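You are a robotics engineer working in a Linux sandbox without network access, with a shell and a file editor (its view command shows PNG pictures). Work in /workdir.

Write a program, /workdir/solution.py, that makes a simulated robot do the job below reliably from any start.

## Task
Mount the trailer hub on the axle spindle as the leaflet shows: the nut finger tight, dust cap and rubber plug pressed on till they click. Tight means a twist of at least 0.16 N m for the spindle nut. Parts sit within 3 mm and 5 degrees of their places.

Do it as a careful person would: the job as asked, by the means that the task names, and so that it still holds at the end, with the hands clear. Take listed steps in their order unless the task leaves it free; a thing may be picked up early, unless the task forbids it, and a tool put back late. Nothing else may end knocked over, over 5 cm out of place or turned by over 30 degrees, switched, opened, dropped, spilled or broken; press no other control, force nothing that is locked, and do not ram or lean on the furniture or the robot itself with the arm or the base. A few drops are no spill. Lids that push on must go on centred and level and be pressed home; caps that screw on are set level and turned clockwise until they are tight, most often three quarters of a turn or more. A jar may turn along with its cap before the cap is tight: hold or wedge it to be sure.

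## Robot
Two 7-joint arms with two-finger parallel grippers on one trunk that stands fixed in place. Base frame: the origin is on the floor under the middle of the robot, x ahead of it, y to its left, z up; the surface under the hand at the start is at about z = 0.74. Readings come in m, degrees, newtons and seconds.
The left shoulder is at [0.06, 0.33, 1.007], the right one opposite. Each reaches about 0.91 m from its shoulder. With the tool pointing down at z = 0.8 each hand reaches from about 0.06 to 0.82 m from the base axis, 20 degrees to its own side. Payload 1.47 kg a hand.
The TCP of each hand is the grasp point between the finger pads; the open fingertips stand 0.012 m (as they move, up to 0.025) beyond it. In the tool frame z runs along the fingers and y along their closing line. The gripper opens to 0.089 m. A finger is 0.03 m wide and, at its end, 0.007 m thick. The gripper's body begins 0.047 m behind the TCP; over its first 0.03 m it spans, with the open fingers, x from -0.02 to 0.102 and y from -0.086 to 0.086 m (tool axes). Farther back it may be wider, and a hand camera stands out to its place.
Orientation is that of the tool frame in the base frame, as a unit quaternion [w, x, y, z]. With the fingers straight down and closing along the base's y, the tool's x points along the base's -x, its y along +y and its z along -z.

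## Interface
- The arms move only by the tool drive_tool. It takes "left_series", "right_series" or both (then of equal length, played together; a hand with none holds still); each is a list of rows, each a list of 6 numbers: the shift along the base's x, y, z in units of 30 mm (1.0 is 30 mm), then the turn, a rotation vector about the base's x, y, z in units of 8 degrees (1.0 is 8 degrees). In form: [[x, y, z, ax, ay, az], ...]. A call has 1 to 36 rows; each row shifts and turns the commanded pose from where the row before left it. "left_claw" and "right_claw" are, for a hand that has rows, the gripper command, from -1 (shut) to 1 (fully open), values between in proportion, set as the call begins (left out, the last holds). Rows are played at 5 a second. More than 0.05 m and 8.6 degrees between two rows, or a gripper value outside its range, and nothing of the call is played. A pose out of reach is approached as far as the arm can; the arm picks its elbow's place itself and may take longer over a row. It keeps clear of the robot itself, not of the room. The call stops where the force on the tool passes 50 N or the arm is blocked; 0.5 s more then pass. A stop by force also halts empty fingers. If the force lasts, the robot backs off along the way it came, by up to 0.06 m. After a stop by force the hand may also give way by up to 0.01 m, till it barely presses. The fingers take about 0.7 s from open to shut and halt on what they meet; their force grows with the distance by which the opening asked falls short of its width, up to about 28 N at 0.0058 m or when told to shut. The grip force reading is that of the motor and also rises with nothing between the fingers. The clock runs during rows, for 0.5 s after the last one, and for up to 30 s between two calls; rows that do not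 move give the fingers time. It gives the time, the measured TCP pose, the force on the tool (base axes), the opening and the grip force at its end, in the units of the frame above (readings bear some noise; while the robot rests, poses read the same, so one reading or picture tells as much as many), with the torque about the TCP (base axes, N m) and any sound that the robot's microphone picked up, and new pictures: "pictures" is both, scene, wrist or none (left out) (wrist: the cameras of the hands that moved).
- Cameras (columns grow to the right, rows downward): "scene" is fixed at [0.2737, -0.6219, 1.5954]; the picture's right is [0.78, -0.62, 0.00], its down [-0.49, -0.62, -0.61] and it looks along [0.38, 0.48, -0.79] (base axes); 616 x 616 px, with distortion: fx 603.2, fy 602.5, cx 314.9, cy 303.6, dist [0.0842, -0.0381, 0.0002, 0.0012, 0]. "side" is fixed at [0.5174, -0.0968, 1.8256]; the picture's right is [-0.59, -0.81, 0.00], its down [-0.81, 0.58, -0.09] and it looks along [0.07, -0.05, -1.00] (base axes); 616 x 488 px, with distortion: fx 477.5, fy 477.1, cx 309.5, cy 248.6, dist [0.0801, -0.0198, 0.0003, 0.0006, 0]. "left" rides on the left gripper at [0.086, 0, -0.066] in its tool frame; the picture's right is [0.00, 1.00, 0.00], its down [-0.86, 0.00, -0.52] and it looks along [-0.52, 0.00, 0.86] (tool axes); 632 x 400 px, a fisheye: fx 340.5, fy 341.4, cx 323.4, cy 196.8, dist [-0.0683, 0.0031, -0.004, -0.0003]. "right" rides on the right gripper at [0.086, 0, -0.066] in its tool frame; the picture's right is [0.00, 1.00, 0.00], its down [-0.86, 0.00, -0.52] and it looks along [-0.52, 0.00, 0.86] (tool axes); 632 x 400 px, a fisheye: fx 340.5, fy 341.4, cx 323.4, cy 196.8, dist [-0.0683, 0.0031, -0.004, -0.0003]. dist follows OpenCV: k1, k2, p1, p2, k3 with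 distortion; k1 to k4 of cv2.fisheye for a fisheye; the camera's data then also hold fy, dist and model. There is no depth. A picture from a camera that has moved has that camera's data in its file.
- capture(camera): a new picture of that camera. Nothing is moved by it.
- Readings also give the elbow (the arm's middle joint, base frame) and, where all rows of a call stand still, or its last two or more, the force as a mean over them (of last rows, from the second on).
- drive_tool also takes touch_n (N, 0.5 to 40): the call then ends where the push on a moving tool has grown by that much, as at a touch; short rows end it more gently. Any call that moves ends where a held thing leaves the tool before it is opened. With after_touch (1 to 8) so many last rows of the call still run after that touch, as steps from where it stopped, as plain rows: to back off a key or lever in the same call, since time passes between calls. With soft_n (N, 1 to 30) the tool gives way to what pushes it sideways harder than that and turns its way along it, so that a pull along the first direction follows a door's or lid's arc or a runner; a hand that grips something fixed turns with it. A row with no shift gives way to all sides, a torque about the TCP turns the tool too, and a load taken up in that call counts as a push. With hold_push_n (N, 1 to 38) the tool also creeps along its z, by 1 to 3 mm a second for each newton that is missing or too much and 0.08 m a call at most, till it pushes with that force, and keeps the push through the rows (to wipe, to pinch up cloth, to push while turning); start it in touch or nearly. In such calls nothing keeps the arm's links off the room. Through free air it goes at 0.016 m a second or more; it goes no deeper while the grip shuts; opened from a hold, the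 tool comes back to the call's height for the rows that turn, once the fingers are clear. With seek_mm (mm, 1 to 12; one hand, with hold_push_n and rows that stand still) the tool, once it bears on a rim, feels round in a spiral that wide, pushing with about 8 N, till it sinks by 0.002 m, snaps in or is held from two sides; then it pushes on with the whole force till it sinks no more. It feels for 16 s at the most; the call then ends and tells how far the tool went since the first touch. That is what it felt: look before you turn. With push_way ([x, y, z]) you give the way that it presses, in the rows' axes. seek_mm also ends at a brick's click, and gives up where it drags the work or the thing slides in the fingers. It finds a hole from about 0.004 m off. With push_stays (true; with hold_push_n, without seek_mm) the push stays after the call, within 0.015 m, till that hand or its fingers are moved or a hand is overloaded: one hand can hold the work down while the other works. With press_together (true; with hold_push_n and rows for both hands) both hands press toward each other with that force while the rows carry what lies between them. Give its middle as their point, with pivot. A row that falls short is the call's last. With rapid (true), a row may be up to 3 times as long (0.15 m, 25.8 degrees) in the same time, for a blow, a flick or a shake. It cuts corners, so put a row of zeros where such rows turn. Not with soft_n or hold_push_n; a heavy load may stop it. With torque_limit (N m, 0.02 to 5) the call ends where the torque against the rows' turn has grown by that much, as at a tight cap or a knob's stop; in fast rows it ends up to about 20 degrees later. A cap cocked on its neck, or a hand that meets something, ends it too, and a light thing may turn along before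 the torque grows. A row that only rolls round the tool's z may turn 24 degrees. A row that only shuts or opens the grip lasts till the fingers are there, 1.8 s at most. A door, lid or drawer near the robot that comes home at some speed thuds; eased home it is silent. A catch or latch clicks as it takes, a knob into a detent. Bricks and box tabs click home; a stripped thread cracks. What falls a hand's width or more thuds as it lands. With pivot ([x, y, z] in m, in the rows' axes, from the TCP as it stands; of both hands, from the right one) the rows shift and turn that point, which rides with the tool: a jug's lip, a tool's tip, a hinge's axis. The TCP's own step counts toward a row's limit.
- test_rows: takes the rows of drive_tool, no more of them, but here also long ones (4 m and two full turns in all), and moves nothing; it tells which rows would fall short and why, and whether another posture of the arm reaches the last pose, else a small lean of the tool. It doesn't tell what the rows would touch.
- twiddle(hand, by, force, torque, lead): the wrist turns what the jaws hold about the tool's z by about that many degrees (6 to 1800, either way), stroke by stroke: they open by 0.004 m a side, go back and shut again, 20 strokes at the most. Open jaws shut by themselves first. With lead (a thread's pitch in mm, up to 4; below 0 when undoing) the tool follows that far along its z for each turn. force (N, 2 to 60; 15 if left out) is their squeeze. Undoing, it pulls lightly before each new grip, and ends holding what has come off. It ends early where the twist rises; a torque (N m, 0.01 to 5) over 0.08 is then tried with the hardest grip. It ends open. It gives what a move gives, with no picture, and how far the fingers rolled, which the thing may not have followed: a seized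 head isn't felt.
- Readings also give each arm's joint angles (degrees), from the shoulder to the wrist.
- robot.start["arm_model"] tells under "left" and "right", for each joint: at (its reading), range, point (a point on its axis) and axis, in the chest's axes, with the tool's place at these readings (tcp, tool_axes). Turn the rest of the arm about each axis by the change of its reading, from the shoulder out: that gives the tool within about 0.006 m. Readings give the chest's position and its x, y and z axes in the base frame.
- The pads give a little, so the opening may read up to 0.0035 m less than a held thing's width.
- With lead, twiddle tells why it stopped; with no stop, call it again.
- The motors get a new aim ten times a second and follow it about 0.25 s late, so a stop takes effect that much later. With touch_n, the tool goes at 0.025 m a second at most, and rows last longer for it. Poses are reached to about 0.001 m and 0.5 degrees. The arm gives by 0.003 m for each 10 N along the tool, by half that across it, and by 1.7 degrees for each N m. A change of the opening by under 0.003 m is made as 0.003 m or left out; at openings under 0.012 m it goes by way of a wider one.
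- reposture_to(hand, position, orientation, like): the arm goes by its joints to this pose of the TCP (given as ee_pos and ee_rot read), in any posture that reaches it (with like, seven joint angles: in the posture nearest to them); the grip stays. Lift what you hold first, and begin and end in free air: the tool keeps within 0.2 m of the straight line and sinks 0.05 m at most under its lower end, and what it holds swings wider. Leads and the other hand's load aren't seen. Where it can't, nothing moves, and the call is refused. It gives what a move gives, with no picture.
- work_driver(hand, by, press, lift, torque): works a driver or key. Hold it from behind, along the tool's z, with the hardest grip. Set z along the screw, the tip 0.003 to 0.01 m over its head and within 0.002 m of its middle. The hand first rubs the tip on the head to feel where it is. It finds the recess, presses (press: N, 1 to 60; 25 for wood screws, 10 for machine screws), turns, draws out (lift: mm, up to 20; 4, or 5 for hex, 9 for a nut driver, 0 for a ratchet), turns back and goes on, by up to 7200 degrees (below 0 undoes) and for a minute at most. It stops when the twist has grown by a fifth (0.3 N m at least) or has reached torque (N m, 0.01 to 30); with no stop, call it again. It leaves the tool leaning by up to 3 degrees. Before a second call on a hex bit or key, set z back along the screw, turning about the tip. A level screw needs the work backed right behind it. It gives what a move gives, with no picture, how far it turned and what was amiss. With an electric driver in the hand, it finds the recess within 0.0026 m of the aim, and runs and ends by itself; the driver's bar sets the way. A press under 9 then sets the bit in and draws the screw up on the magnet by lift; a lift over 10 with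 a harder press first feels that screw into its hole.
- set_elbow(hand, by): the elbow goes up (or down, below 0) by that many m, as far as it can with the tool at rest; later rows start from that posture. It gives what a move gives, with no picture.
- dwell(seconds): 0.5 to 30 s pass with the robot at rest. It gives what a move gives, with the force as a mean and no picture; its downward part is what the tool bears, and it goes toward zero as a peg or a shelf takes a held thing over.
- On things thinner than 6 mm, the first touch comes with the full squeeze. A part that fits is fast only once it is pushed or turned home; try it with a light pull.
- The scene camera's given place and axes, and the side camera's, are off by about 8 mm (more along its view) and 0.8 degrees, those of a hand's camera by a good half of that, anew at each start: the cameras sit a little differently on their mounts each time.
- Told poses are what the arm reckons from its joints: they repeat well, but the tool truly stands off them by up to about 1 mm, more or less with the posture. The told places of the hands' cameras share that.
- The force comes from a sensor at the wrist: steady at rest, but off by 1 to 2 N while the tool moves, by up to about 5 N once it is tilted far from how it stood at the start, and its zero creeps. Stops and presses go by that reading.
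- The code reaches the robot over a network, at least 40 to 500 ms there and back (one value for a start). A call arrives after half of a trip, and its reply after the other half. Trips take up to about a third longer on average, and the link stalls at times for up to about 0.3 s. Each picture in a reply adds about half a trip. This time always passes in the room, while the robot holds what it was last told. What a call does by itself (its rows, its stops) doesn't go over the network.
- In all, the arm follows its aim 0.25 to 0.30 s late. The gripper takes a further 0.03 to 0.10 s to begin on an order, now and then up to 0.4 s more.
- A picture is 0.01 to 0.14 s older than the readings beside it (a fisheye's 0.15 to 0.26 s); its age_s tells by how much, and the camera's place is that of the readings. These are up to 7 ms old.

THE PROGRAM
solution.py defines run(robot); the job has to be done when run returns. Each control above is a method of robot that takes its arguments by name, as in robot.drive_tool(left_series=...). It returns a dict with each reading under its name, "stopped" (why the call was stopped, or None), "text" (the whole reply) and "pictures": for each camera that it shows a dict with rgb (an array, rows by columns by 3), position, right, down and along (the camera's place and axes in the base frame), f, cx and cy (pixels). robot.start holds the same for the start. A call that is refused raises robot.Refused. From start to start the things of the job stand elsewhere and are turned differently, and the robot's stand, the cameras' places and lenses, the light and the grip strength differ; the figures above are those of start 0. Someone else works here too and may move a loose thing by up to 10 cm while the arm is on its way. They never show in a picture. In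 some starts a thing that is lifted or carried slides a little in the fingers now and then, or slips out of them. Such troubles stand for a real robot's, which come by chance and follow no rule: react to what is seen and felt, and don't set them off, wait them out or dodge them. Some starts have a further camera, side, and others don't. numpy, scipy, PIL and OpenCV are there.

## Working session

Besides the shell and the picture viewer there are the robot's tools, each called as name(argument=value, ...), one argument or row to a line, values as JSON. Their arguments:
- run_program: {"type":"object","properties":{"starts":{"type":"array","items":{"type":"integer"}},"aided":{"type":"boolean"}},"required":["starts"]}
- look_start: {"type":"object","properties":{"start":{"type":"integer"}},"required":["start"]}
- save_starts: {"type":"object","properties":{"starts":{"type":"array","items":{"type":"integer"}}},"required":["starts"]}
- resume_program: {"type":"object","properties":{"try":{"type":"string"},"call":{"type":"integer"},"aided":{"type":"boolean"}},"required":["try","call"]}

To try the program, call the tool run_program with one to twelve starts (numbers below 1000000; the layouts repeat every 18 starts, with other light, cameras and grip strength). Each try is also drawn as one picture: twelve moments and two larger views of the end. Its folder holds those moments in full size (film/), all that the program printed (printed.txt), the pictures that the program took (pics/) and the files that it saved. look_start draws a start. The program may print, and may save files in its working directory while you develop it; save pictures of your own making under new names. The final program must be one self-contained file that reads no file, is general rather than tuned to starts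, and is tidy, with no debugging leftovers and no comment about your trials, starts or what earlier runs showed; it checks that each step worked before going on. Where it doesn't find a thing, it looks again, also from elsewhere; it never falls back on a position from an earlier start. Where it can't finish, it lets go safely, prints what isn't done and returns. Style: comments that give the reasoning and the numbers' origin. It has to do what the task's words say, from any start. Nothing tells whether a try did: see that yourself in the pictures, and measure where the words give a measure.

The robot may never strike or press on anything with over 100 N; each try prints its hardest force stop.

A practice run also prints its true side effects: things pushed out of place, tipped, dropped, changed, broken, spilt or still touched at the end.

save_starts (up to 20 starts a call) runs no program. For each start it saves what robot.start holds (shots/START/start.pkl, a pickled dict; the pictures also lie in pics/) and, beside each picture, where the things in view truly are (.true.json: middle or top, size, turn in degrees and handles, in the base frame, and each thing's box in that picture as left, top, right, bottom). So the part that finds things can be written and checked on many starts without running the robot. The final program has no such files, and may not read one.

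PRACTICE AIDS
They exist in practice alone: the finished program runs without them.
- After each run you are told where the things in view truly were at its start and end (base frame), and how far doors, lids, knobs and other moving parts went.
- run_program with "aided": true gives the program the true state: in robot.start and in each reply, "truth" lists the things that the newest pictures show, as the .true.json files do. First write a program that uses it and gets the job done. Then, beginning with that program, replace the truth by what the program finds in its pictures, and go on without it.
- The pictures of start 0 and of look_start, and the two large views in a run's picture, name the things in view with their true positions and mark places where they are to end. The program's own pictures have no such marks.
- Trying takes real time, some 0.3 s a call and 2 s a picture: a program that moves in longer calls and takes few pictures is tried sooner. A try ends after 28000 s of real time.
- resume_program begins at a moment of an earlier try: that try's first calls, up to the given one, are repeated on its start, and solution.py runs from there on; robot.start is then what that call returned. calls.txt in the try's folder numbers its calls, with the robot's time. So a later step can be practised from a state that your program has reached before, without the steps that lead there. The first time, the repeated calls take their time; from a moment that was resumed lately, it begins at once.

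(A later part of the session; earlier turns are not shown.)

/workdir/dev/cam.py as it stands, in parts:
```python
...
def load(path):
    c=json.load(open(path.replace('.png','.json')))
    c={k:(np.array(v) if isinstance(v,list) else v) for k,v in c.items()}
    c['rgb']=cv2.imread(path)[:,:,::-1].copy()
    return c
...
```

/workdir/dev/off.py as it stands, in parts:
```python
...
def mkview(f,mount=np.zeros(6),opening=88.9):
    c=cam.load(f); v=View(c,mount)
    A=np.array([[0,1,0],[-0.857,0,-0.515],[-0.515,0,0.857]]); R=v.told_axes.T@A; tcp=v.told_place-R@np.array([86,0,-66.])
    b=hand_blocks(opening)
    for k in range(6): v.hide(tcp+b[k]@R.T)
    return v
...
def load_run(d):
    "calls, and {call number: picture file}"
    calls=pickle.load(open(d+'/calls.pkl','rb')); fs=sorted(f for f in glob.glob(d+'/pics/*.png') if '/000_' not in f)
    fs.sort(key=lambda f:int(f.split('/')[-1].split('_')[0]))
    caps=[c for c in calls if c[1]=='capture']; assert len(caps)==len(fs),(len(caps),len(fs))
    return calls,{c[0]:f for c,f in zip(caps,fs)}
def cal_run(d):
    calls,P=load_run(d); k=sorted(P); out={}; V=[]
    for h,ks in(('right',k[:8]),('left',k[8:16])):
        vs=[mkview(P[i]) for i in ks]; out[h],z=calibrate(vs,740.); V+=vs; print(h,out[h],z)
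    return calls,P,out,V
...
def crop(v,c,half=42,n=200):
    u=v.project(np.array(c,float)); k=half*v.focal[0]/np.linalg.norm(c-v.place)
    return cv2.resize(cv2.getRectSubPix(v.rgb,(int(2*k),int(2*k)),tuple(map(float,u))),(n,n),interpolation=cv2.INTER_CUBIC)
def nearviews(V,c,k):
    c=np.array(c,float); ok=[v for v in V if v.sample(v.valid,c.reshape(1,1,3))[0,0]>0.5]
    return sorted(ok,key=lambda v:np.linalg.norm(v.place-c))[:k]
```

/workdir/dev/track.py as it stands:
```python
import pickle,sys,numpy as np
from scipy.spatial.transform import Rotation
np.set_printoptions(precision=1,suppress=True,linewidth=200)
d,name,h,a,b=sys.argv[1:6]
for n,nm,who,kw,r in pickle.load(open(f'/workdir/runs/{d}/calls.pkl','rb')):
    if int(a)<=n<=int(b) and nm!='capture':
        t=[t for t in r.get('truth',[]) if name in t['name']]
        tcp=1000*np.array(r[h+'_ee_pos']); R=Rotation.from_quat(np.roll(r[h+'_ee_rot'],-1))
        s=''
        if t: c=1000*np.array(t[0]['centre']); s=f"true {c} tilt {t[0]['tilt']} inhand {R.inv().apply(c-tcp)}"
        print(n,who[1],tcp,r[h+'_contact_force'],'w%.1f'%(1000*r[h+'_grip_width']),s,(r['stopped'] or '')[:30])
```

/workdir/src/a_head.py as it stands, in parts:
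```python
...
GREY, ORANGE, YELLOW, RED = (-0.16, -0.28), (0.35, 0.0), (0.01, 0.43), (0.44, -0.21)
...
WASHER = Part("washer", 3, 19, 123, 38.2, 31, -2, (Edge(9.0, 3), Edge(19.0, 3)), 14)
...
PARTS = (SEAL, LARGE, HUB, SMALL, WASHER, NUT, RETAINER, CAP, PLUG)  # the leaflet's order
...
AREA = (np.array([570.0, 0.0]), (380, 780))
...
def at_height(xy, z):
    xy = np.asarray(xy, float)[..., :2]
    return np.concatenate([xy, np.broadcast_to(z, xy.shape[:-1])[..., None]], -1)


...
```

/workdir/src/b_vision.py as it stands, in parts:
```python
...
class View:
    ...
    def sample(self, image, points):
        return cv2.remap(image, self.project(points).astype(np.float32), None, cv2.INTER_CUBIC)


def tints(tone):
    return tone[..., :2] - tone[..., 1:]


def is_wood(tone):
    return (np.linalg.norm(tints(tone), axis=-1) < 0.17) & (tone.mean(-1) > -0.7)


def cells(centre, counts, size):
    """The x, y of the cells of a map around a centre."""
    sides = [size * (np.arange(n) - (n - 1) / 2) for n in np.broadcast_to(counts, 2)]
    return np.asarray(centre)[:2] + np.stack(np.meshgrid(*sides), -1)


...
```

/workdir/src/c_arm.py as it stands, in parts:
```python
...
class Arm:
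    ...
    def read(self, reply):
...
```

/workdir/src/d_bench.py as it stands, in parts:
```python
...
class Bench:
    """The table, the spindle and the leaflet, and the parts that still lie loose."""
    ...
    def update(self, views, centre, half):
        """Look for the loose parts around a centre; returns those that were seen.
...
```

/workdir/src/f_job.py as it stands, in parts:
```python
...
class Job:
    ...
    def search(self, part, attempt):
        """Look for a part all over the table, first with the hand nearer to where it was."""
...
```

run_program(
  starts=[127,131,134,139,140,141],
  aided=true,
)

```text
start 127: the program ran to its end; ended at 771 s after 373 calls; force stops 0; side effects: none; picture: runs/020_start127/film.png
truly, at the start (base frame, m): grease seal middle [0.676, -0.284, 0.744], turned -28.0 degrees; large bearing middle [0.437, 0.216, 0.748], turned 11.0 degrees; trailer hub middle [0.628, 0.269, 0.778], turned -168.0 degrees; small bearing middle [0.701, -0.175, 0.747], turned 97.0 degrees; thrust washer middle [0.602, -0.128, 0.762], turned -63.0 degrees; nut retainer middle [0.551, -0.388, 0.745], turned -125.0 degrees; spindle nut middle [0.574, 0.15, 0.747], turned 78.0 degrees; dust cap middle [0.437, -0.245, 0.76], turned 127.0 degrees; grease plug middle [0.436, 0.056, 0.746], turned -142.0 degrees
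truly, at the end (base frame, m): grease seal middle [0.61, 0.02, 0.789], turned 4.0 degrees; large bearing middle [0.61, 0.02, 0.802], turned 2.0 degrees; trailer hub middle [0.61, 0.02, 0.824], turned 180.0 degrees; small bearing middle [0.61, 0.02, 0.855], turned 114.0 degrees; thrust washer middle [0.61, 0.02, 0.864], turned -65.0 degrees; nut retainer middle [0.61, 0.019, 0.878], turned -84.0 degrees; spindle nut middle [0.61, 0.02, 0.874], turned 0.0 degrees; dust cap middle [0.61, 0.02, 0.877], turned 147.0 degrees; grease plug middle [0.61, 0.02, 0.901], turned -132.0 degrees
All parts are mounted.
373 calls; []

start 131: the program did not end by itself; ended at 63 s after 34 calls; force stops 0; side effects: none; picture: runs/020_start131/film.png
truly, at the start (base frame, m): grease seal middle [0.445, -0.435, 0.744], turned -138.0 degrees; large bearing middle [0.444, 0.071, 0.748], turned 151.0 degrees; trailer hub middle [0.604, 0.121, 0.778], turned -128.0 degrees; small bearing middle [0.635, -0.234, 0.747], turned -20.0 degrees; thrust washer middle [0.586, -0.355, 0.762], turned -104.0 degrees; nut retainer middle [0.465, -0.539, 0.745], turned 152.0 degrees; spindle nut middle [0.438, 0.31, 0.747], turned 27.0 degrees; dust cap middle [0.439, -0.254, 0.76], turned 34.0 degrees; grease plug middle [0.608, -0.013, 0.746], turned 58.0 degrees
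truly, at the end (base frame, m): grease seal middle [0.445, -0.435, 0.744], turned -138.0 degrees; large bearing middle [0.444, 0.071, 0.748], turned 151.0 degrees; trailer hub middle [0.604, 0.121, 0.778], turned -128.0 degrees; small bearing middle [0.635, -0.234, 0.747], turned -20.0 degrees; thrust washer middle [0.586, -0.355, 0.762], turned -104.0 degrees; nut retainer middle [0.465, -0.539, 0.745], turned 152.0 degrees; spindle nut middle [0.438, 0.31, 0.747], turned 27.0 degrees; dust cap middle [0.439, -0.254, 0.76], turned 34.0 degrees; grease plug middle [0.608, -0.013, 0.746], turned 58.0 degrees; washer rest middle [0.586, -0.355, 0.75], turned -104.0 degrees

start 134: the program ran to its end; ended at 1062 s after 520 calls; force stops 0; side effects: none; picture: runs/020_start134/film.png
truly, at the start (base frame, m): grease seal middle [0.507, -0.142, 0.744], turned -142.0 degrees; large bearing middle [0.749, 0.367, 0.748], turned -140.0 degrees; trailer hub middle [0.683, 0.193, 0.778], turned 12.0 degrees; small bearing middle [0.632, -0.133, 0.747], turned 47.0 degrees; thrust washer middle [0.583, -0.257, 0.762], turned -55.0 degrees; nut retainer middle [0.589, -0.434, 0.745], turned -97.0 degrees; spindle nut middle [0.55, 0.221, 0.747], turned 84.0 degrees; dust cap middle [0.463, -0.301, 0.76], turned -30.0 degrees; grease plug middle [0.569, 0.093, 0.746], turned 23.0 degrees; washer rest middle [0.583, -0.257, 0.75], turned -55.0 degrees
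truly, at the end (base frame, m): 
All parts are mounted.
520 calls; ['77 TROUBLE the grease seal is not seen in the hand', '85 TROUBLE the grease seal is no longer where it was', '337 TROUBLE a part slipped out of the right hand']

start 139: the program ran to its end; ended at 1142 s after 516 calls; force stops 0; side effects: none; picture: runs/020_start139/film.png
truly, at the start (base frame, m): grease seal middle [0.345, 0.077, 0.744], turned -35.0 degrees; large bearing middle [0.602, 0.161, 0.748], turned -25.0 degrees; trailer hub middle [0.443, 0.222, 0.778], turned 101.0 degrees; small bearing middle [0.366, -0.405, 0.747], turned -5.0 degrees; thrust washer middle [0.626, -0.165, 0.762], turned -95.0 degrees; nut retainer middle [0.404, -0.219, 0.745], turned 5.0 degrees; spindle nut middle [0.318, 0.164, 0.747], turned -63.0 degrees; dust cap middle [0.356, -0.048, 0.76], turned -67.0 degrees; grease plug middle [0.45, 0.362, 0.746], turned -14.0 degrees
truly, at the end (base frame, m): grease seal middle [0.51, 0.02, 0.789], turned -24.0 degrees; large bearing middle [0.51, 0.02, 0.802], turned -36.0 degrees; trailer hub middle [0.51, 0.02, 0.824], turned 91.0 degrees; small bearing middle [0.51, 0.02, 0.855], turned 74.0 degrees; thrust washer middle [0.51, 0.021, 0.864], turned -67.0 degrees; nut retainer middle [0.511, 0.02, 0.877], turned 25.0 degrees; spindle nut middle [0.51, 0.02, 0.873], turned 145.0 degrees; dust cap middle [0.51, 0.02, 0.877], turned -47.0 degrees; grease plug middle [0.51, 0.02, 0.901], turned -52.0 degrees
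All parts are mounted.
516 calls; ['168 TROUBLE a part slipped out of the right hand', '207 TROUBLE a part slipped out of the right hand', '416 TROUBLE a part slipped out of the left hand']

start 140: the program ran to its end; ended at 700 s after 331 calls; force stops 0; side effects: none; picture: runs/020_start140/film.png
truly, at the start (base frame, m): grease seal middle [0.519, -0.37, 0.744], turned 12.0 degrees; large bearing middle [0.475, 0.187, 0.748], turned -80.0 degrees; trailer hub middle [0.66, 0.102, 0.778], turned 28.0 degrees; small bearing middle [0.519, -0.272, 0.747], turned 59.0 degrees; thrust washer middle [0.519, -0.163, 0.762], turned -80.0 degrees; nut retainer middle [0.615, -0.262, 0.745], turned -153.0 degrees; spindle nut middle [0.48, 0.064, 0.747], turned 114.0 degrees; dust cap middle [0.407, -0.155, 0.76], turned -84.0 degrees; grease plug middle [0.612, 0.27, 0.746], turned -129.0 degrees; washer rest middle [0.519, -0.163, 0.75], turned -80.0 degrees
truly, at the end (base frame, m): 
Not done, as no hand can get at the washer. Still to be mounted: washer, nut, nut retainer, dust cap, rubber plug
331 calls; ['83 TROUBLE the grease seal is not seen in the hand', '225 TROUBLE a part slipped out of the right hand', '266 TROUBLE the washer is not seen on the spindle', '305 TROUBLE the washer is not seen on the spindle', '329 TROUBLE no hand can get at the washer', '329 TROUBLE no hand can get at the washer']

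start 141: the program ran to its end; ended at 1151 s after 503 calls; force stops 0; side effects: none; picture: runs/020_start141/film.png
truly, at the start (base frame, m): grease seal middle [0.527, -0.394, 0.744], turned -146.0 degrees; large bearing middle [0.374, 0.433, 0.748], turned 52.0 degrees; trailer hub middle [0.528, 0.479, 0.778], turned -111.0 degrees; small bearing middle [0.374, -0.086, 0.747], turned 128.0 degrees; thrust washer middle [0.57, -0.148, 0.762], turned -89.0 degrees; nut retainer middle [0.428, -0.377, 0.745], turned -120.0 degrees; spindle nut middle [0.4, 0.12, 0.747], turned 168.0 degrees; dust cap middle [0.309, -0.185, 0.76], turned 113.0 degrees; grease plug middle [0.301, 0.143, 0.746], turned -112.0 degrees; washer rest middle [0.57, -0.148, 0.75], turned -89.0 degrees
truly, at the end (base frame, m): grease seal middle [0.51, 0.02, 0.789], turned -78.0 degrees; large bearing middle [0.51, 0.02, 0.802], turned 2.0 degrees; trailer hub middle [0.51, 0.02, 0.824], turned -87.0 degrees; small bearing middle [0.51, 0.02, 0.855], turned 142.0 degrees; thrust washer middle [0.51, 0.021, 0.864], turned -84.0 degrees; nut retainer middle [0.511, 0.02, 0.877], turned -64.0 degrees; spindle nut middle [0.51, 0.02, 0.873], turned -120.0 degrees; dust cap middle [0.51, 0.02, 0.877], turned 120.0 degrees; grease plug middle [0.51, 0.02, 0.901], turned -128.0 degrees
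All parts are mounted.
503 calls; ['83 TROUBLE the grease seal is not seen in the hand', '92 TROUBLE the grease seal is no longer where it was', '329 TROUBLE a part slipped out of the right hand']
```

```bash
cd /workdir; ls runs/020_start131; cat runs/020_start131/printed.txt; tail -3 runs/020_start131/calls.txt | cut -c1-200; free -g; nproc; for s in 134 140 141; do echo == $s; grep -E "orange|TROUBLE|DROP|END|examined|stem|ease|seen.*False" runs/020_start$s/log.txt | cut -c1-420; done
```

```text
calls.txt
film
film.png
pics
printed.txt
solution.py
32 58.6 s capture
33 62.3 s drive_tool
34 62.4 s capture
               total        used        free      shared  buff/cache   available
Mem:               3           0           3           0           0           3
Swap:              0           0           0
2
== 134
34 seen grease seal True [ 506.5  -140.5   739.74] 0.72
44 ease right [40.0, -52.9, -40.6, 134.2, -31.1, 90.5, 33.2]
45 eased [-1.1, -37.0, -15.5, 136.3, -9.3, 79.7, 9.0]
60 choose grease seal right [ 506.5  -140.5   764.06 -160.      0.  ]
72 orange 0.23
77 orange 0.02
77 TROUBLE the grease seal is not seen in the hand
82 choose grease seal right [ 680.23 -370.15  764.06 -179.89    0.  ]
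85 TROUBLE the grease seal is no longer where it was
101 seen grease seal True [566.5  -80.5  747.74] 0.54
107 examined grease seal 0 [(array([568.88, -80.94, 745.26]), np.float64(11.6), np.float64(0.91)), (array([568.88, -80.94, 745.26]), np.float64(11.6), np.float64(0.91))]
107 choose grease seal left [565.11 -81.6  770.61  10.   -10.  ]
119 orange 0.19
132 examined grease seal 0 [(array([ 500.08, -129.57,  739.91]), np.float64(0.4), np.float64(0.94)), (array([ 500.08, -129.57,  739.91]), np.float64(0.4), np.float64(0.94))]
132 choose grease seal right [ 500.08 -129.57  764.06 -155.09    0.  ]
132 ease right [-83.7, -17.8, 102.8, 117.2, 19.9, 60.2, -124.9]
134 eased [-54.8, 30.7, 93.8, 108.8, -31.8, 75.9, -86.2]
145 orange 0.24
150 orange 0.21
157 ease right [4.4, 52.7, 45.8, 56.2, -35.3, 83.0, 11.2]
159 eased [25.7, 48.0, 2.0, 42.0, -1.2, 89.9, -3.3]
163 inspect grease seal [ 0.4  -0.07 -0.09] 0.47 0.60 0.4398137 err -
192 ease right [50.3, 53.4, -48.2, 56.3, 36.8, 83.5, 75.1]
194 eased [43.3, 54.1, -46.3, 40.2, 35.8, 95.0, 78.8]
242 ease right [52.8, 55.9, -55.4, 56.2, 43.1, 85.3, 72.5]
244 eased [45.2, 55.7, -53.3, 40.5, 41.7, 96.0, 76.6]
271 ease right [49.7, 52.7, -46.8, 56.8, 35.8, 82.9, 75.2]
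273 eased [43.2, 53.4, -45.0, 41.4, 34.8, 94.1, 78.6]
320 ease right [47.5, -57.8, -43.3, 133.4, -35.5, 94.6, 38.9]
321 eased [-0.9, -37.0, -15.4, 136.4, -9.5, 79.6, 9.7]
   DROP at [0.3393, 0.4397, 1.0391] [0.5534, -0.0022, 0.9334]: 
337 TROUBLE a part slipped out of the right hand
360 examined nut 0 [(array([557.44, -11.88, 739.55]), np.float64(0.8), np.float64(0.96)), (array([557.44, -11.88, 739.55]), np.float64(0.8), np.float64(0.96))]
360 ease right [-0.9, 31.1, 43.0, 89.7, -22.4, 67.6, -96.2]
362 eased [-15.2, 47.6, 77.6, 78.8, -46.2, 88.6, -84.3]
END 
== 140
34 seen grease seal True [ 519.5  -367.5   739.77] 0.70
66 choose grease seal right [ 519.5  -367.5   764.09 -180.      0.  ]
78 orange 0.19
83 orange 0.00
83 TROUBLE the grease seal is not seen in the hand
88 choose grease seal right [ 659.76 -370.9   764.09 -180.23    0.  ]
91 seen grease seal True [ 543.26 -321.4   739.77] 0.62
97 examined grease seal 0 [(array([ 542.35, -321.93,  739.38]), np.float64(0.1), np.float64(0.83)), (array([ 542.35, -321.93,  739.38]), np.float64(0.1), np.float64(0.83))]
97 choose grease seal right [ 542.35 -321.93  764.09 -220.      0.  ]
108 orange 0.21
113 orange 0.24
124 inspect grease seal [-0.    0.29  0.43] 0.97 0.58 0.43613178 err -
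209 ease right [64.1, 45.3, -55.1, 76.1, 36.8, 76.9, 70.6]
211 eased [63.0, 45.1, -60.1, 66.7, 38.0, 87.3, 71.4]
   DROP at [0.3394, 0.4401, 1.0396] [0.5501, -0.1167, 0.8206]: 
225 TROUBLE a part slipped out of the right hand
227 ease right [70.7, 22.2, -53.8, 105.1, 20.1, 62.7, -15.3]
229 eased [23.3, 11.5, 0.2, 98.3, 0.1, 70.2, -1.3]
266 TROUBLE the washer is not seen on the spindle
299 ease right [107.3, 15.2, -115.1, 121.0, 15.4, 66.3, 77.6]
301 eased [-51.7, -9.4, 46.4, 119.4, 7.1, 67.4, 84.2]
305 TROUBLE the washer is not seen on the spindle
305 ease right [-13.3, 57.5, 75.1, 74.2, -54.7, 86.4, -63.8]
307 eased [1.7, 38.8, 44.1, 67.4, -25.9, 83.4, -77.2]
329 examined washer 0 [(array([ 560.07, -118.84,  745.4 ]), np.float64(20.1), np.float64(0.69)), (array([ 560.07, -118.84,  745.4 ]), np.float64(20.1), np.float64(0.69))]
329 TROUBLE no hand can get at the washer
329 TROUBLE no hand can get at the washer
329 TROUBLE no hand can get at the washer
329 TROUBLE no hand can get at the washer
END 
== 141
34 seen grease seal True [ 526.5  -395.5   739.87] 0.61
66 choose grease seal right [ 526.5  -395.5   764.19 -190.      0.  ]
78 orange 0.23
83 orange 0.00
83 TROUBLE the grease seal is not seen in the hand
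88 choose grease seal left [520.09 190.16 764.19 164.92   0.  ]
92 TROUBLE the grease seal is no longer where it was
125 seen grease seal True [ 529.5  -394.5   739.87] 0.60
125 ease right [88.4, 37.2, -106.2, 119.2, 37.0, 75.9, 60.8]
127 eased [-52.1, -9.6, 46.8, 119.4, 7.3, 67.6, 84.2]
133 examined grease seal 0 [(array([ 529.9 , -395.28,  741.63]), np.float64(0.4), np.float64(0.9)), (array([ 529.9 , -395.28,  741.63]), np.float64(0.4), np.float64(0.9))]
133 choose grease seal right [ 529.9  -395.28  764.19 -190.      0.  ]
133 ease right [-68.8, 6.7, 62.6, 119.6, -6.9, 57.6, -104.7]
135 eased [93.7, -42.6, -80.0, 109.1, -42.1, 82.8, -78.4]
146 orange 0.25
146 ease right [118.0, -34.9, -125.5, 125.2, -44.5, 41.6, 33.0]
148 eased [4.7, -0.6, -12.6, 113.4, -0.1, 66.6, 2.2]
151 orange 0.16
162 inspect grease seal [-0.18 -0.26  0.9 ] 0.45 0.62 0.49241275 err [ 1.2  1.1 -1. ] t0
   DROP at [0.3392, 0.4391, 1.0409] [0.4808, -0.1253, 0.8229]: grease seal [510  20 789] t0; large bearing [510  20 802] t0; trailer hub [510  20 824] t0; small bearing [510  20 855] t0; thrust washer [510  21 864] t0; nut retainer [ 449 -149  745] t0; spindle nut [510  20 873] t0; dust cap [ 309 -185  760] t0; grease plug [301 143 746] t0
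329 TROUBLE a part slipped out of the right hand
353 examined nut retainer 0 [(array([ 449.86, -150.24,  740.24]), np.float64(1.4), np.float64(0.87)), (array([ 450.04, -150.34,  740.76]), np.float64(2.2), np.float64(0.47))]
429 ease right [-1.6, 27.7, 48.3, 95.0, -22.2, 67.1, -75.6]
431 eased [-3.7, 27.7, 54.1, 86.1, -22.5, 78.0, -75.8]
END grease seal [510  20 789] t0; large bearing [510  20 802] t0; trailer hub [510  20 824] t0; small bearing [510  20 855] t0; thrust washer [510  21 864] t0; nut retainer [511  20 877] t0; spindle nut [510  20 873] t0; dust cap [510  20 877] t0; grease plug [510  20 901] t0
```

```bash
cd /workdir; grep -E "TROUBLE|DROP|examined|stem|ease|seen.*False|handover|swung" runs/020_start139/log.txt | cut -c1-330; sed -n '/TROUBLE a part/,$p' runs/020_start140/log.txt | cut -c1-200 | head -30; cat runs/020_start{127,134,139,140,141}/log.txt | grep inspect | awk '{$1="";print}' | sort | cut -c10-130
```

```text
34 seen grease seal True [344.5   77.5  740.02] 0.57
34 ease left [53.1, -10.1, -52.8, 121.1, -8.6, 65.3, 97.0]
36 eased [-50.9, -9.6, 45.5, 119.7, 7.6, 67.1, 83.8]
68 choose grease seal left [344.5   77.5  764.34 140.     0.  ]
70 ease left [-141.1, 51.5, 139.8, 134.3, -30.4, 89.6, 32.7]
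71 eased [-0.6, -36.9, -15.7, 136.4, -9.4, 79.4, 10.1]
98 inspect grease seal [-0.3  -0.13  0.81] 0.43 0.55 0.48066497 err [ 0.2  0.9 -0.1] t0
154 ease right [43.8, -54.7, -42.2, 133.7, -33.1, 92.2, 36.2]
155 eased [-0.7, -36.8, -15.5, 136.2, -9.4, 79.6, 9.8]
   DROP at [0.34, 0.4402, 1.0406] [0.3671, -0.4063, 0.8278]: grease seal [510  20 789] t0; large bearing [510  20 802] t0; trailer hub [510  20 824] t0; small bearing [ 365 -404  747] t0; thrust washer [ 626 -165  762] t0; nut retainer [ 404 -219  745] t0; spindle nut [318 164 747] t0; dust cap [356 -48 760] t0; grease plug [450
168 TROUBLE a part slipped out of the right hand
192 examined small bearing 0 [(array([ 366.1 , -404.55,  740.06]), np.float64(0.1), np.float64(0.88)), (array([ 366.01, -404.13,  740.01]), np.float64(1.7), np.float64(0.58))]
192 ease right [62.6, -67.2, -59.2, 145.3, -52.9, 87.2, -63.1]
194 eased [65.1, -65.6, -51.4, 136.7, -45.7, 95.6, -63.8]
205 ease right [63.8, -22.2, -86.1, 157.7, -44.6, 32.0, 28.0]
   DROP at [0.3399, 0.4402, 1.0406] [0.3659, -0.4041, 0.9158]: grease seal [510  20 789] t0; large bearing [510  20 802] t0; trailer hub [510  20 824] t0; small bearing [ 366 -448  747] t0; thrust washer [ 626 -165  762] t0; nut retainer [ 404 -219  745] t0; spindle nut [318 164 747] t0; dust cap [356 -48 760] t0; grease plug [4
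207 TROUBLE a part slipped out of the right hand
209 ease right [43.2, -45.2, -50.0, 147.8, -35.7, 69.4, 27.4]
211 eased [22.0, -37.0, -29.0, 140.7, -17.5, 73.5, 13.3]
227 ease right [109.6, 14.7, -117.1, 121.2, 14.4, 66.2, 78.3]
229 eased [-51.7, -10.0, 46.2, 119.7, 7.9, 67.4, 83.4]
235 examined small bearing 0 [(array([ 367.64, -448.27,  740.24]), np.float64(0.7), np.float64(0.83)), (array([ 367.56, -447.52,  740.4 ]), np.float64(3.5), np.float64(0.57))]
258 ease right [1.0, 27.9, 45.0, 94.9, -20.7, 66.2, 11.1]
260 eased [36.8, 18.8, 1.5, 88.0, -1.0, 73.2, -1.4]
   DROP at [0.4495, 0.3621, 0.8049] [0.3407, -0.4394, 1.0396]: grease seal [510  20 789] t0; large bearing [510  20 802] t0; trailer hub [510  20 824] t0; small bearing [510  20 855] t0; thrust washer [510  21 864] t0; nut retainer [511  20 877] t0; spindle nut [510  20 873] t0; dust cap [510  20 877] t0; grease plug [450 362 74
416 TROUBLE a part slipped out of the left hand
440 stem 0.04903049
440 examined rubber plug 0 [(array([449.61, 361.45, 738.5 ]), np.float64(4.1), np.float64(0.81)), (array([449.53, 361.54, 740.54]), np.float64(4.3), np.float64(0.79))]
440 ease left [79.8, -52.1, -68.9, 131.7, -48.4, 78.6, -70.9]
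442 eased [84.9, -58.8, -61.4, 123.4, -48.6, 93.0, -67.8]
452 ease left [100.0, -31.3, -108.8, 141.8, -51.1, 39.3, 31.9]
454 eased [14.2, -17.4, -17.0, 128.0, -5.0, 68.6, -0.4]
466 stem 0.025448073
466 examined rubber plug 0 [(array([440.05, 370.05, 738.41]), np.float64(1.8), np.float64(0.98)), (array([440.06, 369.98, 740.38]), np.float64(1.5), np.float64(0.98))]
END grease seal [510  20 789] t0; large bearing [510  20 802] t0; trailer hub [510  20 824] t0; small bearing [510  20 855] t0; thrust washer [510  21 864] t0; nut retainer [511  20 877] t0; spindle nut [510  20 873] t0; dust cap [510  20 877] t0; grease plug [510  20 901] t0
225 TROUBLE a part slipped out of the right hand
227 ease right [70.7, 22.2, -53.8, 105.1, 20.1, 62.7, -15.3]
229 eased [23.3, 11.5, 0.2, 98.3, 0.1, 70.2, -1.3]
266 inspect washer [-1.38 -2.72  2.76] 6.65 0.42 -0.031264305 err -
266 TROUBLE the washer is not seen on the spindle
299 ease right [107.3, 15.2, -115.1, 121.0, 15.4, 66.3, 77.6]
301 eased [-51.7, -9.4, 46.4, 119.4, 7.1, 67.4, 84.2]
305 inspect washer [-0.08  0.01  0.05] 2.34 0.43 0.04765907 err -
305 TROUBLE the washer is not seen on the spindle
305 ease right [-13.3, 57.5, 75.1, 74.2, -54.7, 86.4, -63.8]
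307 eased [1.7, 38.8, 44.1, 67.4, -25.9, 83.4, -77.2]
323 seen washer True [ 560.5  -118.5   743.77] 0.43
329 examined washer 0 [(array([ 560.07, -118.84,  745.4 ]), np.float64(20.1), np.float64(0.69)), (array([ 560.07, -118.84,  745.4 ]), np.float64(20.1), np.float64(0.69))]
329 TROUBLE no hand can get at the washer
329 TROUBLE no hand can get at the washer
329 TROUBLE no hand can get at the washer
329 TROUBLE no hand can get at the washer
END 
dust cap [ 0.16 -1.02 -1.23] 1.14 0.78 0.6672141 err [-0.6 0.7 1. ] t0
dust cap [ 0.27 -0.65 -0.92] 1.06 0.76 0.6712022 err -
dust cap [-0.07 -0.84 -0.85] 0.94 0.75 0.6643615 err [-0.3 -0.2 1. ] t0
dust cap [-0.43 -1.44 0.64] 1.24 0.73 0.64762425 err [1. 0.2 0.5] t0
dust cap [-0.45 0.66 -0.95] 0.96 0.77 0.65406543 err [ 0.2 -0.9 0.4] t0
dust cap [-0.5 -0.29 -0.72] 0.23 0.73 0.6636012 err [ 1.6 -0.9 1.5] t0
dust cap [-0.53 1.35 -0.04] 1.65 0.77 0.6225934 err -
dust cap [-0.59 0.2 0.08] 1.06 0.76 0.7084117 err [0.1 1.3 0.4] t0
grease seal [ 0.4 -0.07 -0.09] 0.47 0.60 0.4398137 err -
grease seal [-0. 0.29 0.43] 0.97 0.58 0.43613178 err -
grease seal [-0.18 -0.26 0.9 ] 0.45 0.62 0.49241275 err [ 1.2 1.1 -1. ] t0
grease seal [-0.3 -0.13 0.81] 0.43 0.55 0.48066497 err [ 0.2 0.9 -0.1] t0
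grease seal [-0.38 0.28 -0.02] 0.20 0.69 0.50271714 err [ 1.4 -0.7 0.3] t0
hub [-0.12 0.65 0.2 ] 0.04 0.81 0.5785801 err [-0.9 0.4 -0.5] t0
hub [-0.46 0.25 0.58] 0.04 0.81 0.57584804 err [ 0.5 0.6 -0.9] t0
hub [-0.7 0.07 0.63] 0.15 0.81 0.635618 err -
hub [0.29 0.33 0.88] 0.06 0.80 0.58162576 err [-0.5 0.6 -0.7] t0
hub [0.52 0.21 0.21] 0.14 0.76 0.5544779 err -
large bearing [ 0.07 -0.16 -0.1 ] 0.49 0.56 0.3144041 err -
large bearing [ 0.79 -0.34 0.02] 2.67 0.57 0.26386952 err -
large bearing [0.11 0.26 0.47] 0.83 0.62 0.36784816 err [ 0.1 0.2 -0.3] t0
large bearing [0.14 0.22 0.46] 0.61 0.60 0.38129434 err [-0.3 0.7 0.2] t0
large bearing [0.44 0.54 0.07] 0.89 0.61 0.35323906 err [1.1 0.1 0.1] t0
nut [ 0.37 -0. 0.55] 0.93 0.58 0.24575798 err [ 0.2 -0.4 -0.9] t0
nut [-0.09 0.14 0.6 ] 1.71 0.57 0.31157088 err [ 0.5 -0.1 -0.4] t0
nut [-0.13 -0.25 0.52] 0.83 0.61 0.29567483 err [-1.2 -1. -1.6] t0
nut [-0.33 -0.61 0.6 ] 0.96 0.52 0.28878763 err -
nut retainer [ 0.95 0.33 -0.99] 0.44 0.65 0.34931594 err [ 0.6 -0.5 0.2] t0
nut retainer [ 1.04 -0.56 -0.6 ] 0.32 0.72 0.35720405 err [ 0.9 -0.2 -0.2] t0
nut retainer [-0.66 -0.64 -0.5 ] 0.24 0.70 0.3485572 err [ 1.6 -1. 0.8] t0
nut retainer [0.66 0.3 0.25] 0.82 0.71 0.39704746 err -
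rubber plug [ 0.06 0.54 -0.85] 0.36 1.00 0.7752697 err [ 0.2 -0.5 1. ] t0
rubber plug [ 0.83 -0.7 -0.79] 0.49 0.99 0.7914808 err [0.9 0.7 0.2] t0
rubber plug [ 0.89 -0.48 0.13] 0.19 1.00 0.76086557 err [-0.7 -0.5 0.3] t0
rubber plug [-0.14 0.98 -1.02] 0.34 1.00 0.7781853 err [ 0.9 -0.4 0.7] t0
rubber plug [-0.16 0.65 -0.97] 0.29 0.99 0.8010153 err -
rubber plug [-0.29 0.11 0.55] 0.17 1.00 0.76218045 err [ 0.1 -0.1 0.1] t0
rubber plug [-0.37 0.27 -0.41] 0.22 1.00 0.78629535 err -
rubber plug [0.37 0.53 0.57] 0.37 1.00 0.7693486 err [-0.4 0.2 0.6] t0
rubber plug [1.63 2.14 1.44] 4.35 0.98 0.6744607 err [1.5 0.2 0. ] t6
small bearing [ 0.16 -0.87 0.48] 1.46 0.65 0.38242716 err [ 0.1 -0.9 -0.7] t0
small bearing [-0.12 0.34 0.24] 0.12 0.70 0.41209805 err [ 0.5 -0.5 -0.5] t0
small bearing [-0.29 0.29 0.13] 0.43 0.79 0.44680163 err [ 0.3 0.5 -0.5] t0
small bearing [-0.33 0.2 0.4 ] 0.83 0.72 0.41845155 err -
small bearing [0.62 0.33 0.41] 0.84 0.69 0.5054861 err -
washer [ 0.28 -0.03 1.53] 0.90 0.50 0.31312847 err [ 1.8 0. -1.8] t0
washer [ 0.3 0.36 -0.08] 1.04 0.50 0.28863704 err -
washer [ 0.33 -0.26 1.06] 0.50 0.59 0.34085864 err [ 0.7 0. -1.6] t0
washer [ 0.4 -0.31 1.06] 1.36 0.52 0.29026955 err [ 1. -1.3 -1.3] t0
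washer [-0.08 0.01 0.05] 2.34 0.43 0.04765907 err -
washer [-1.38 -2.72 2.76] 6.65 0.42 -0.031264305 err -
```

```bash
cd /workdir; grep -h -A1 " free " runs/0{19,20}_*/log.txt | grep -v '^--' | paste - - | awk '($3<-2.0||$3>2.0)' | cut -c1-150; cat >> dev/off.py <<'E'
import re
def run_views(run):
    "calls and a function: call number -> View, with the run's own mounts"
    calls,P=load_run('/workdir/runs/'+run); log=open(f'/workdir/runs/{run}/log.txt').read(); M={}
    for h,a in re.findall(r'mount (\w+) \[(.*?)\]\n',log): M[h]=np.array([float(x) for x in re.findall(r'-?\d+\.\d+',a.replace('float64',''))])
    if len(M)<2: M={**cal_run('/workdir/runs/'+run)[2],**M}
    W={}; w={'left':88.9,'right':88.9}
    for n,nm,who,kw,r in calls:
        for h in w:
            if h+'_grip_width' in r: w[h]=1000*r[h+'_grip_width']
        if nm=='capture' and kw['camera'] in M: W[n]=(kw['camera'],w[kw['camera']],who)
    return calls,W,lambda n:mkview(P[n],M[W[n][0]],W[n][1])
E
cat > /tmp/a.py <<'E'
note=lambda *a:0
exec(open('/workdir/dev/off.py').read())
import resource
calls,W,get=run_views('020_start140')
ks=sorted(W); V=[get(k) for k in ks[:16]]
t=time.time(); b=Bench(V,739.8); print('bench',time.time()-t,resource.getrusage(0).ru_maxrss/1e3,'MB', b.spindle,b.plate_yaw,b.rest)
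sw=[k for k in ks if 225<k<266 and 'sweep' in W[k][2]]; print(sw)
S=[get(k) for k in sw]; b.mounted=list(PARTS[:4]); [b.loose.pop(p) for p in PARTS[:5]]; b.suspects={WASHER}
t=time.time(); b.update(S,*AREA); print('search',time.time()-t,resource.getrusage(0).ru_maxrss/1e3,'MB')
ex=[get(k) for k in ks if 'examine' in W[k][2]][-3:]; c=np.array([560,-119,748.])
row=np.hstack([crop(v,c,70,260) for v in ex+nearviews(S,c,2)])
def vote(V,z):
    xy=cells(AREA[0],(380,780),2.0); pl=at_height(xy,z); a=0;n=1e-3
    for v in V:
        ok=v.sample(v.valid,pl)>0.5; w=ok*(np.linalg.norm(pl-v.place,axis=-1)<520); t=v.sample(v.tone,pl)
        a=a+w*(~is_wood(t)&(np.linalg.norm(tints(t)-RED,axis=-1)>0.25)); n=n+w
    return a/n
S=[get(k) for k in sw]
im=np.hstack([np.rot90(vote(X,746),1)[40:340,65:715] for X in (V,S)]); im=cv2.cvtColor((im*255).astype(np.uint8),cv2.COLOR_GRAY2RGB)
cv2.imwrite('v/a.png',np.vstack([row,im])[...,::-1])
E
python3 /tmp/a.py
```

```text
207 free -3.75 0.26 0.60	207 held hub 56.00 27.30 [ 0.2  -0.48  3.75] 0.60 err [-0.6 -0.2 -0.2] t1
290 free 6.90 -1.23 0.93	290 held nut 27.20 19.80 [13.47  1.64 -6.94] 0.93 err [ 5.4  0.7 -6.4] t0
302 free -2.35 -0.40 0.87	302 held nut 27.20 16.50 [-2.88  0.01  2.36] 0.87 err [ 3.1  1.2 -4.2] t0
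447 free -2.32 -2.03 0.68	447 held rubber plug 31.70 8.90 [-2.86  1.2   2.29] 0.68 err [-3.6  1.3  2.2] t0
469 free -2.45 -2.24 0.62	469 held rubber plug 32.00 9.40 [-1.99 -0.88  2.45] 0.62 err [-1.6  0.5  2.2] t6
bench 11.355283737182617 871.06 MB [610.25 -28.75 739.8 ] -0.6494805672936907 Lying(place=array([ 519.5, -161.5,  760.8]), yaw=10.0, shape=Part(name='washer', height=3, radius=19, seat=123, width=38.2, squeeze=31, bite=-2, edges=(Edge(radius=9.0, height=3, wall=0.0), Edge(radius=19.0, height=3, wall=0.0)), band=14, tint=(-0.16, -0.28)), certain=True, flat=True)
[231, 233, 235, 237, 239, 241, 243, 245, 248, 250, 252, 254, 256, 258, 260, 262]
search 11.149373054504395 916.716 MB
```

View /workdir/v/a.png

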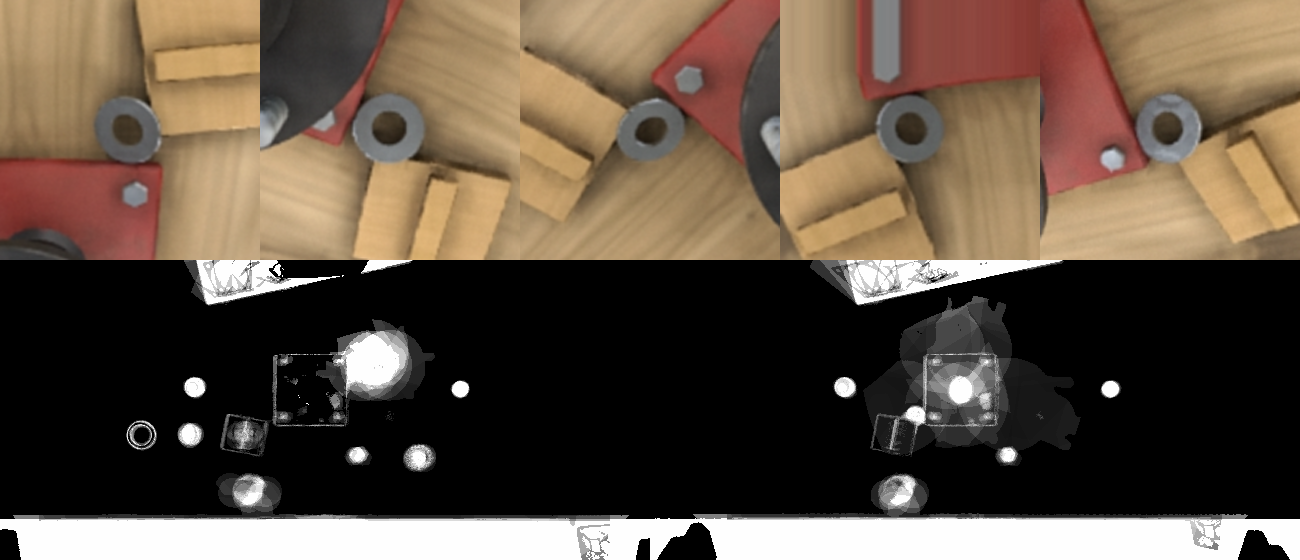

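```bash
cd /workdir; cat > dev/slides.py <<'E'
import pickle,sys,glob,numpy as np
from scipy.spatial.transform import Rotation
np.set_printoptions(precision=1,suppress=True,linewidth=200)
for d in sorted(sum([glob.glob(f'/workdir/runs/{a}_start*') for a in sys.argv[1:]],[])):
    try: calls=pickle.load(open(d+'/calls.pkl','rb'))
    except Exception: continue
    last={}; 
    for n,nm,who,kw,r in calls:
        if nm=='capture' or 'left_ee_pos' not in r: continue
        for h in('left','right'):
            tcp=1000*np.array(r[h+'_ee_pos']); R=Rotation.from_quat(np.roll(r[h+'_ee_rot'],-1))
            ts=[t for t in r.get('truth',[]) if 'tilt' in t and np.linalg.norm(1000*np.array(t['centre'])-tcp)<45]
            w=1000*r[h+'_grip_width']
            if nm=='twiddle' or not ts: last.pop(h,None); continue
            t=min(ts,key=lambda t:np.linalg.norm(1000*np.array(t['centre'])-tcp)); o=R.inv().apply(1000*np.array(t['centre'])-tcp)
            if h in last and last[h][0]==t['name'] and abs(w-last[h][2])<2 and 'carry' in who and np.linalg.norm(o-last[h][1])>2.2:
                print(d[-12:],n,t['name'],'slide',o-last[h][1],'tilt',t['tilt'],'moved',tcp-last[h][3],'w %.1f>%.1f'%(last[h][2],w),(r['stopped'] or '')[:20])
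            last[h]=(t['name'],o,w,tcp)
E
python3 dev/slides.py 016 017 019 020; grep -l "free 6.90" runs/020*/log.txt; python3 dev/track.py 020_start139 nut left 272 312 2>/dev/null | cut -c1-150 | tail -28
```

```text
020_start141 204 trailer hub slide [ 0.9 -0.1  4.2] tilt 0 moved [ -15.  -352.2   -1.8] w 56.0>56.0 
runs/020_start141/log.txt
278 play [ 339.9  440.2 1040.7] [0.2, 1.4, 0.1] w88.8 true [ 404. -219.  745.] tilt 0 inhand [-182.3  637.2  294.7] 
279 play [ 339.8  440.2 1040.7] [0.2, 1.5, 0.1] w88.8 true [ 404. -219.  745.] tilt 0 inhand [-182.2  637.2  294.7] 
281 play [ 339.9  440.2 1040.7] [0.2, 1.6, 0.2] w88.8 true [ 404. -219.  745.] tilt 0 inhand [-182.3  637.2  294.7] 
282 play [ 339.9  440.2 1040.7] [0.2, 1.5, 0.1] w88.8 true [ 404. -219.  745.] tilt 0 inhand [-182.3  637.2  294.7] 
283 play [ 339.9  440.2 1040.7] [0.1, 1.5, 0.1] w88.8 true [ 404. -219.  745.] tilt 0 inhand [-182.3  637.2  294.7] 
284 play [ 339.9  440.2 1040.7] [0.1, 1.5, 0.1] w88.8 true [ 404. -219.  745.] tilt 0 inhand [-182.3  637.2  294.7] 
285 play [ 339.9  440.2 1040.7] [0.3, 1.4, 0.1] w88.8 true [ 404. -219.  745.] tilt 0 inhand [-182.3  637.2  294.7] stopped in row 14 (right hand)
286 play [ 339.9  440.2 1040.7] [0.4, 1.4, 0.2] w88.8 true [ 404. -219.  745.] tilt 0 inhand [-182.3  637.2  294.7] 
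287 play [ 339.9  440.2 1040.7] [0.4, 1.4, 0.1] w88.8 true [ 404. -219.  745.] tilt 0 inhand [-182.3  637.2  294.7] 
288 play [ 339.9  440.2 1040.7] [0.4, 1.4, 0.1] w88.8 true [ 404. -219.  745.] tilt 0 inhand [-182.3  637.2  294.7] 
290 play [ 339.9  440.2 1040.7] [0.4, 1.1, 0.1] w88.8 true [ 404. -219.  745.] tilt 0 inhand [-182.3  637.2  294.7] 
292 play [ 339.9  440.1 1040.6] [0.3, 1.1, 0.2] w88.8 true [ 404. -219.  745.] tilt 0 inhand [-182.2  637.1  294.6] 
293 play [318.1 162.8 933.5] [0.7, 0.9, 0.2] w45.1 true [ 404. -219.  745.] tilt 0 inhand [274.2 278.  190.2] 
295 play [316.5 165.3 797.6] [0.6, 0.9, 0.4] w45.1 true [ 404. -219.  745.] tilt 0 inhand [276.7 280.8  52. ] 
297 play [317.7 165.1 797.7] [0.5, 1.0, 0.2] w45.1 true [ 404. -219.  745.] tilt 0 inhand [278.3 278.8  50.6] 
298 play [316.7 165.1 795.3] [0.4, 1.1, 0.1] w45.1 true [ 404. -219.  745.] tilt 0 inhand [279.1 278.3  48.2] 
299 play [317.  165.1 791.8] [0.4, 0.9, 0.4] w45.1 true [ 404. -219.  745.] tilt 0 inhand [278.9 278.5  44.7] 
300 play [317.  165.1 789. ] [0.7, 0.7, 0.2] w45.1 true [ 404. -219.  745.] tilt 0 inhand [278.8 278.4  41.9] 
301 play [316.9 165.1 785.9] [0.3, 0.9, 0.1] w45.1 true [ 404. -219.  745.] tilt 0 inhand [278.9 278.4  38.8] 
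302 play [317.3 164.6 769.2] [0.3, 0.7, 0.2] w45.1 true [ 404. -219.  745.] tilt 0 inhand [278.2 278.1  22.1] 
303 play [317.3 164.7 769.2] [0.3, 0.7, 0.5] w26.9 true [ 404. -219.  745.] tilt 0 inhand [278.3 278.2  22.1] 
305 play [316.8 165.1 824.8] [0.4, 0.8, -0.4] w26.9 true [ 404. -219.  745.] tilt 0 inhand [278.8 277.6  81.9] 
306 play [401.8 101.8 825.8] [0.6, 1.4, -0.1] w26.9 true [ 404. -219.  745.] tilt 0 inhand [169.  273.1  79.3] 
307 play [401.1 102.1 933.4] [0.4, 0.7, -0.1] w26.9 true [ 404. -219.  745.] tilt 0 inhand [170.4 271.2 189.9] 
308 play [509.9  20.1 933.2] [0.3, 0.8, 0.0] w26.9 true [ 404. -219.  745.] tilt 0 inhand [ 26.8 260.3 188. ] 
310 play [509.7  20.2 930.9] [0.4, 1.0, -0.2] w26.9 true [ 404. -219.  745.] tilt 0 inhand [ 27.1 260.3 185.7] 
311 play [509.9  19.9 927. ] [0.2, 1.1, -0.2] w26.9 true [ 404. -219.  745.] tilt 0 inhand [ 26.7 259.8 182.3] 
312 play [509.8  19.9 926.1] [0.5, 0.9, 0.0] w26.9 true [ 404. -219.  745.] tilt 0 inhand [ 26.9 260.1 180.9] 
```

```bash
cd /workdir; sed -n '/choose nut left/,/inspect nut/p' runs/020_start141/log.txt | cut -c1-130 | head -22;  python3 dev/track.py 020_start141 "spindle nut" left 282 304 | cut -c1-140 | sed 's/ play//;s/\[[^]]*, [^]]*\]//'; grep -h "held\|traced" runs/020*/log.txt | grep -v "err -" | python3 -c "
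import sys,re,numpy as np,collections
D=collections.defaultdict(list)
for l in sys.stdin:
    m=re.search(r'held ([a-z ]+) \d.*err \[(.*?)\]',l)
    if m: D[m[1]].append(np.array(m[2].split(),float))
for k,v in D.items(): print(k,len(v),np.median(v,0).round(1),np.std(v,0).round(1))"
```

```text
282 [ 339.3  439.1 1040.9]  w88.4 true [400. 120. 747.] tilt 0 inhand [-58.7 318.9 294.5] 
283 [ 339.3  439.1 1040.8]  w88.4 true [400. 120. 747.] tilt 0 inhand [-58.7 318.9 294.4] 
284 [ 339.3  439.1 1040.8]  w88.4 true [399. 119. 748.] tilt 0 inhand [-60.  319.4 293.5] 
286 [ 339.3  439.  1040.8]  w88.4 true [398. 119. 803.] tilt 1 inhand [-60.9 319.1 238.5] 
287 [ 339.3  439.1 1040.9]  w88.4 true [435.  90. 804.] tilt 1 inhand [-37.  359.6 237.6] 
288 [ 339.3  439.1 1040.8]  w88.4 true [436.  90. 912.] tilt 1 inhand [-36.1 360.2 129.5] 
289 [ 339.3  439.1 1040.8]  w88.4 true [517.  23. 912.] tilt 0 inhand [ 15.2 451.9 129.7] 
291 [ 339.3  439.2 1040.8]  w88.4 true [504.  15. 907.] tilt 0 inhand [  0.2 454.8 134.7] 
292 [ 339.3  439.1 1040.8]  w88.4 true [506.  15. 903.] tilt 0 inhand [  2.1 455.4 138.7] 
293 [ 339.4  439.  1040.8]  w88.4 true [505.  16. 898.] tilt 0 inhand [  1.4 454.  143.7] 
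294 [ 339.3  439.1 1040.9]  w88.4 true [506.  16. 896.] tilt 0 inhand [  2.4 454.5 145.8] 
295 [ 339.3  439.1 1040.9]  w88.4 true [506.  16. 896.] tilt 1 inhand [  2.4 454.5 145.8] stopped in row 3 (right hand
297 [ 339.3  439.1 1040.9]  w88.4 true [505.  16. 897.] tilt 0 inhand [  1.5 454.1 144.8] stopped in row 3 (right hand
299 [ 339.3  439.1 1040.8]  w88.4 true [510.  20. 883.] tilt 0 inhand [  7.6 452.2 158.7] stopped in row 10 (right han
300 [ 339.2  439.  1040.9]  w88.4 true [510.  20. 887.] tilt 0 inhand [  7.7 452.1 154.8] 
301 [ 339.3  439.1 1040.9]  w88.4 true [510.  20. 883.] tilt 0 inhand [  7.6 452.2 158.8] stopped in row 4 (right han
303 [ 339.3  439.1 1040.8]  w88.4 true [510.  20. 883.] tilt 0 inhand [  7.6 452.2 158.7] 
304 tighten [ 339.3  439.1 1040.8]  w88.4 true [510.  20. 880.] tilt 0 inhand [  7.6 452.1 161.7] 
large bearing 6 [-0.4  0.  -0.1] [0.7 0.4 0.3]
hub 6 [-0.2 -0.2  0.2] [0.6 0.4 0.6]
small bearing 8 [0.2 0.6 0.4] [0.7 0.8 0.4]
washer 6 [-0.6  0.7  0.2] [0.9 0.8 0.2]
nut 9 [ 0.5  0.  -1.1] [4.1 0.7 3.1]
nut retainer 7 [-0.3  0.4  0.3] [0.8 1.  0.5]
dust cap 6 [-0.3 -0.6  0.2] [0.5 1.  0.6]
rubber plug 9 [-0.6  0.2  0.5] [1.2 0.7 0.9]
```

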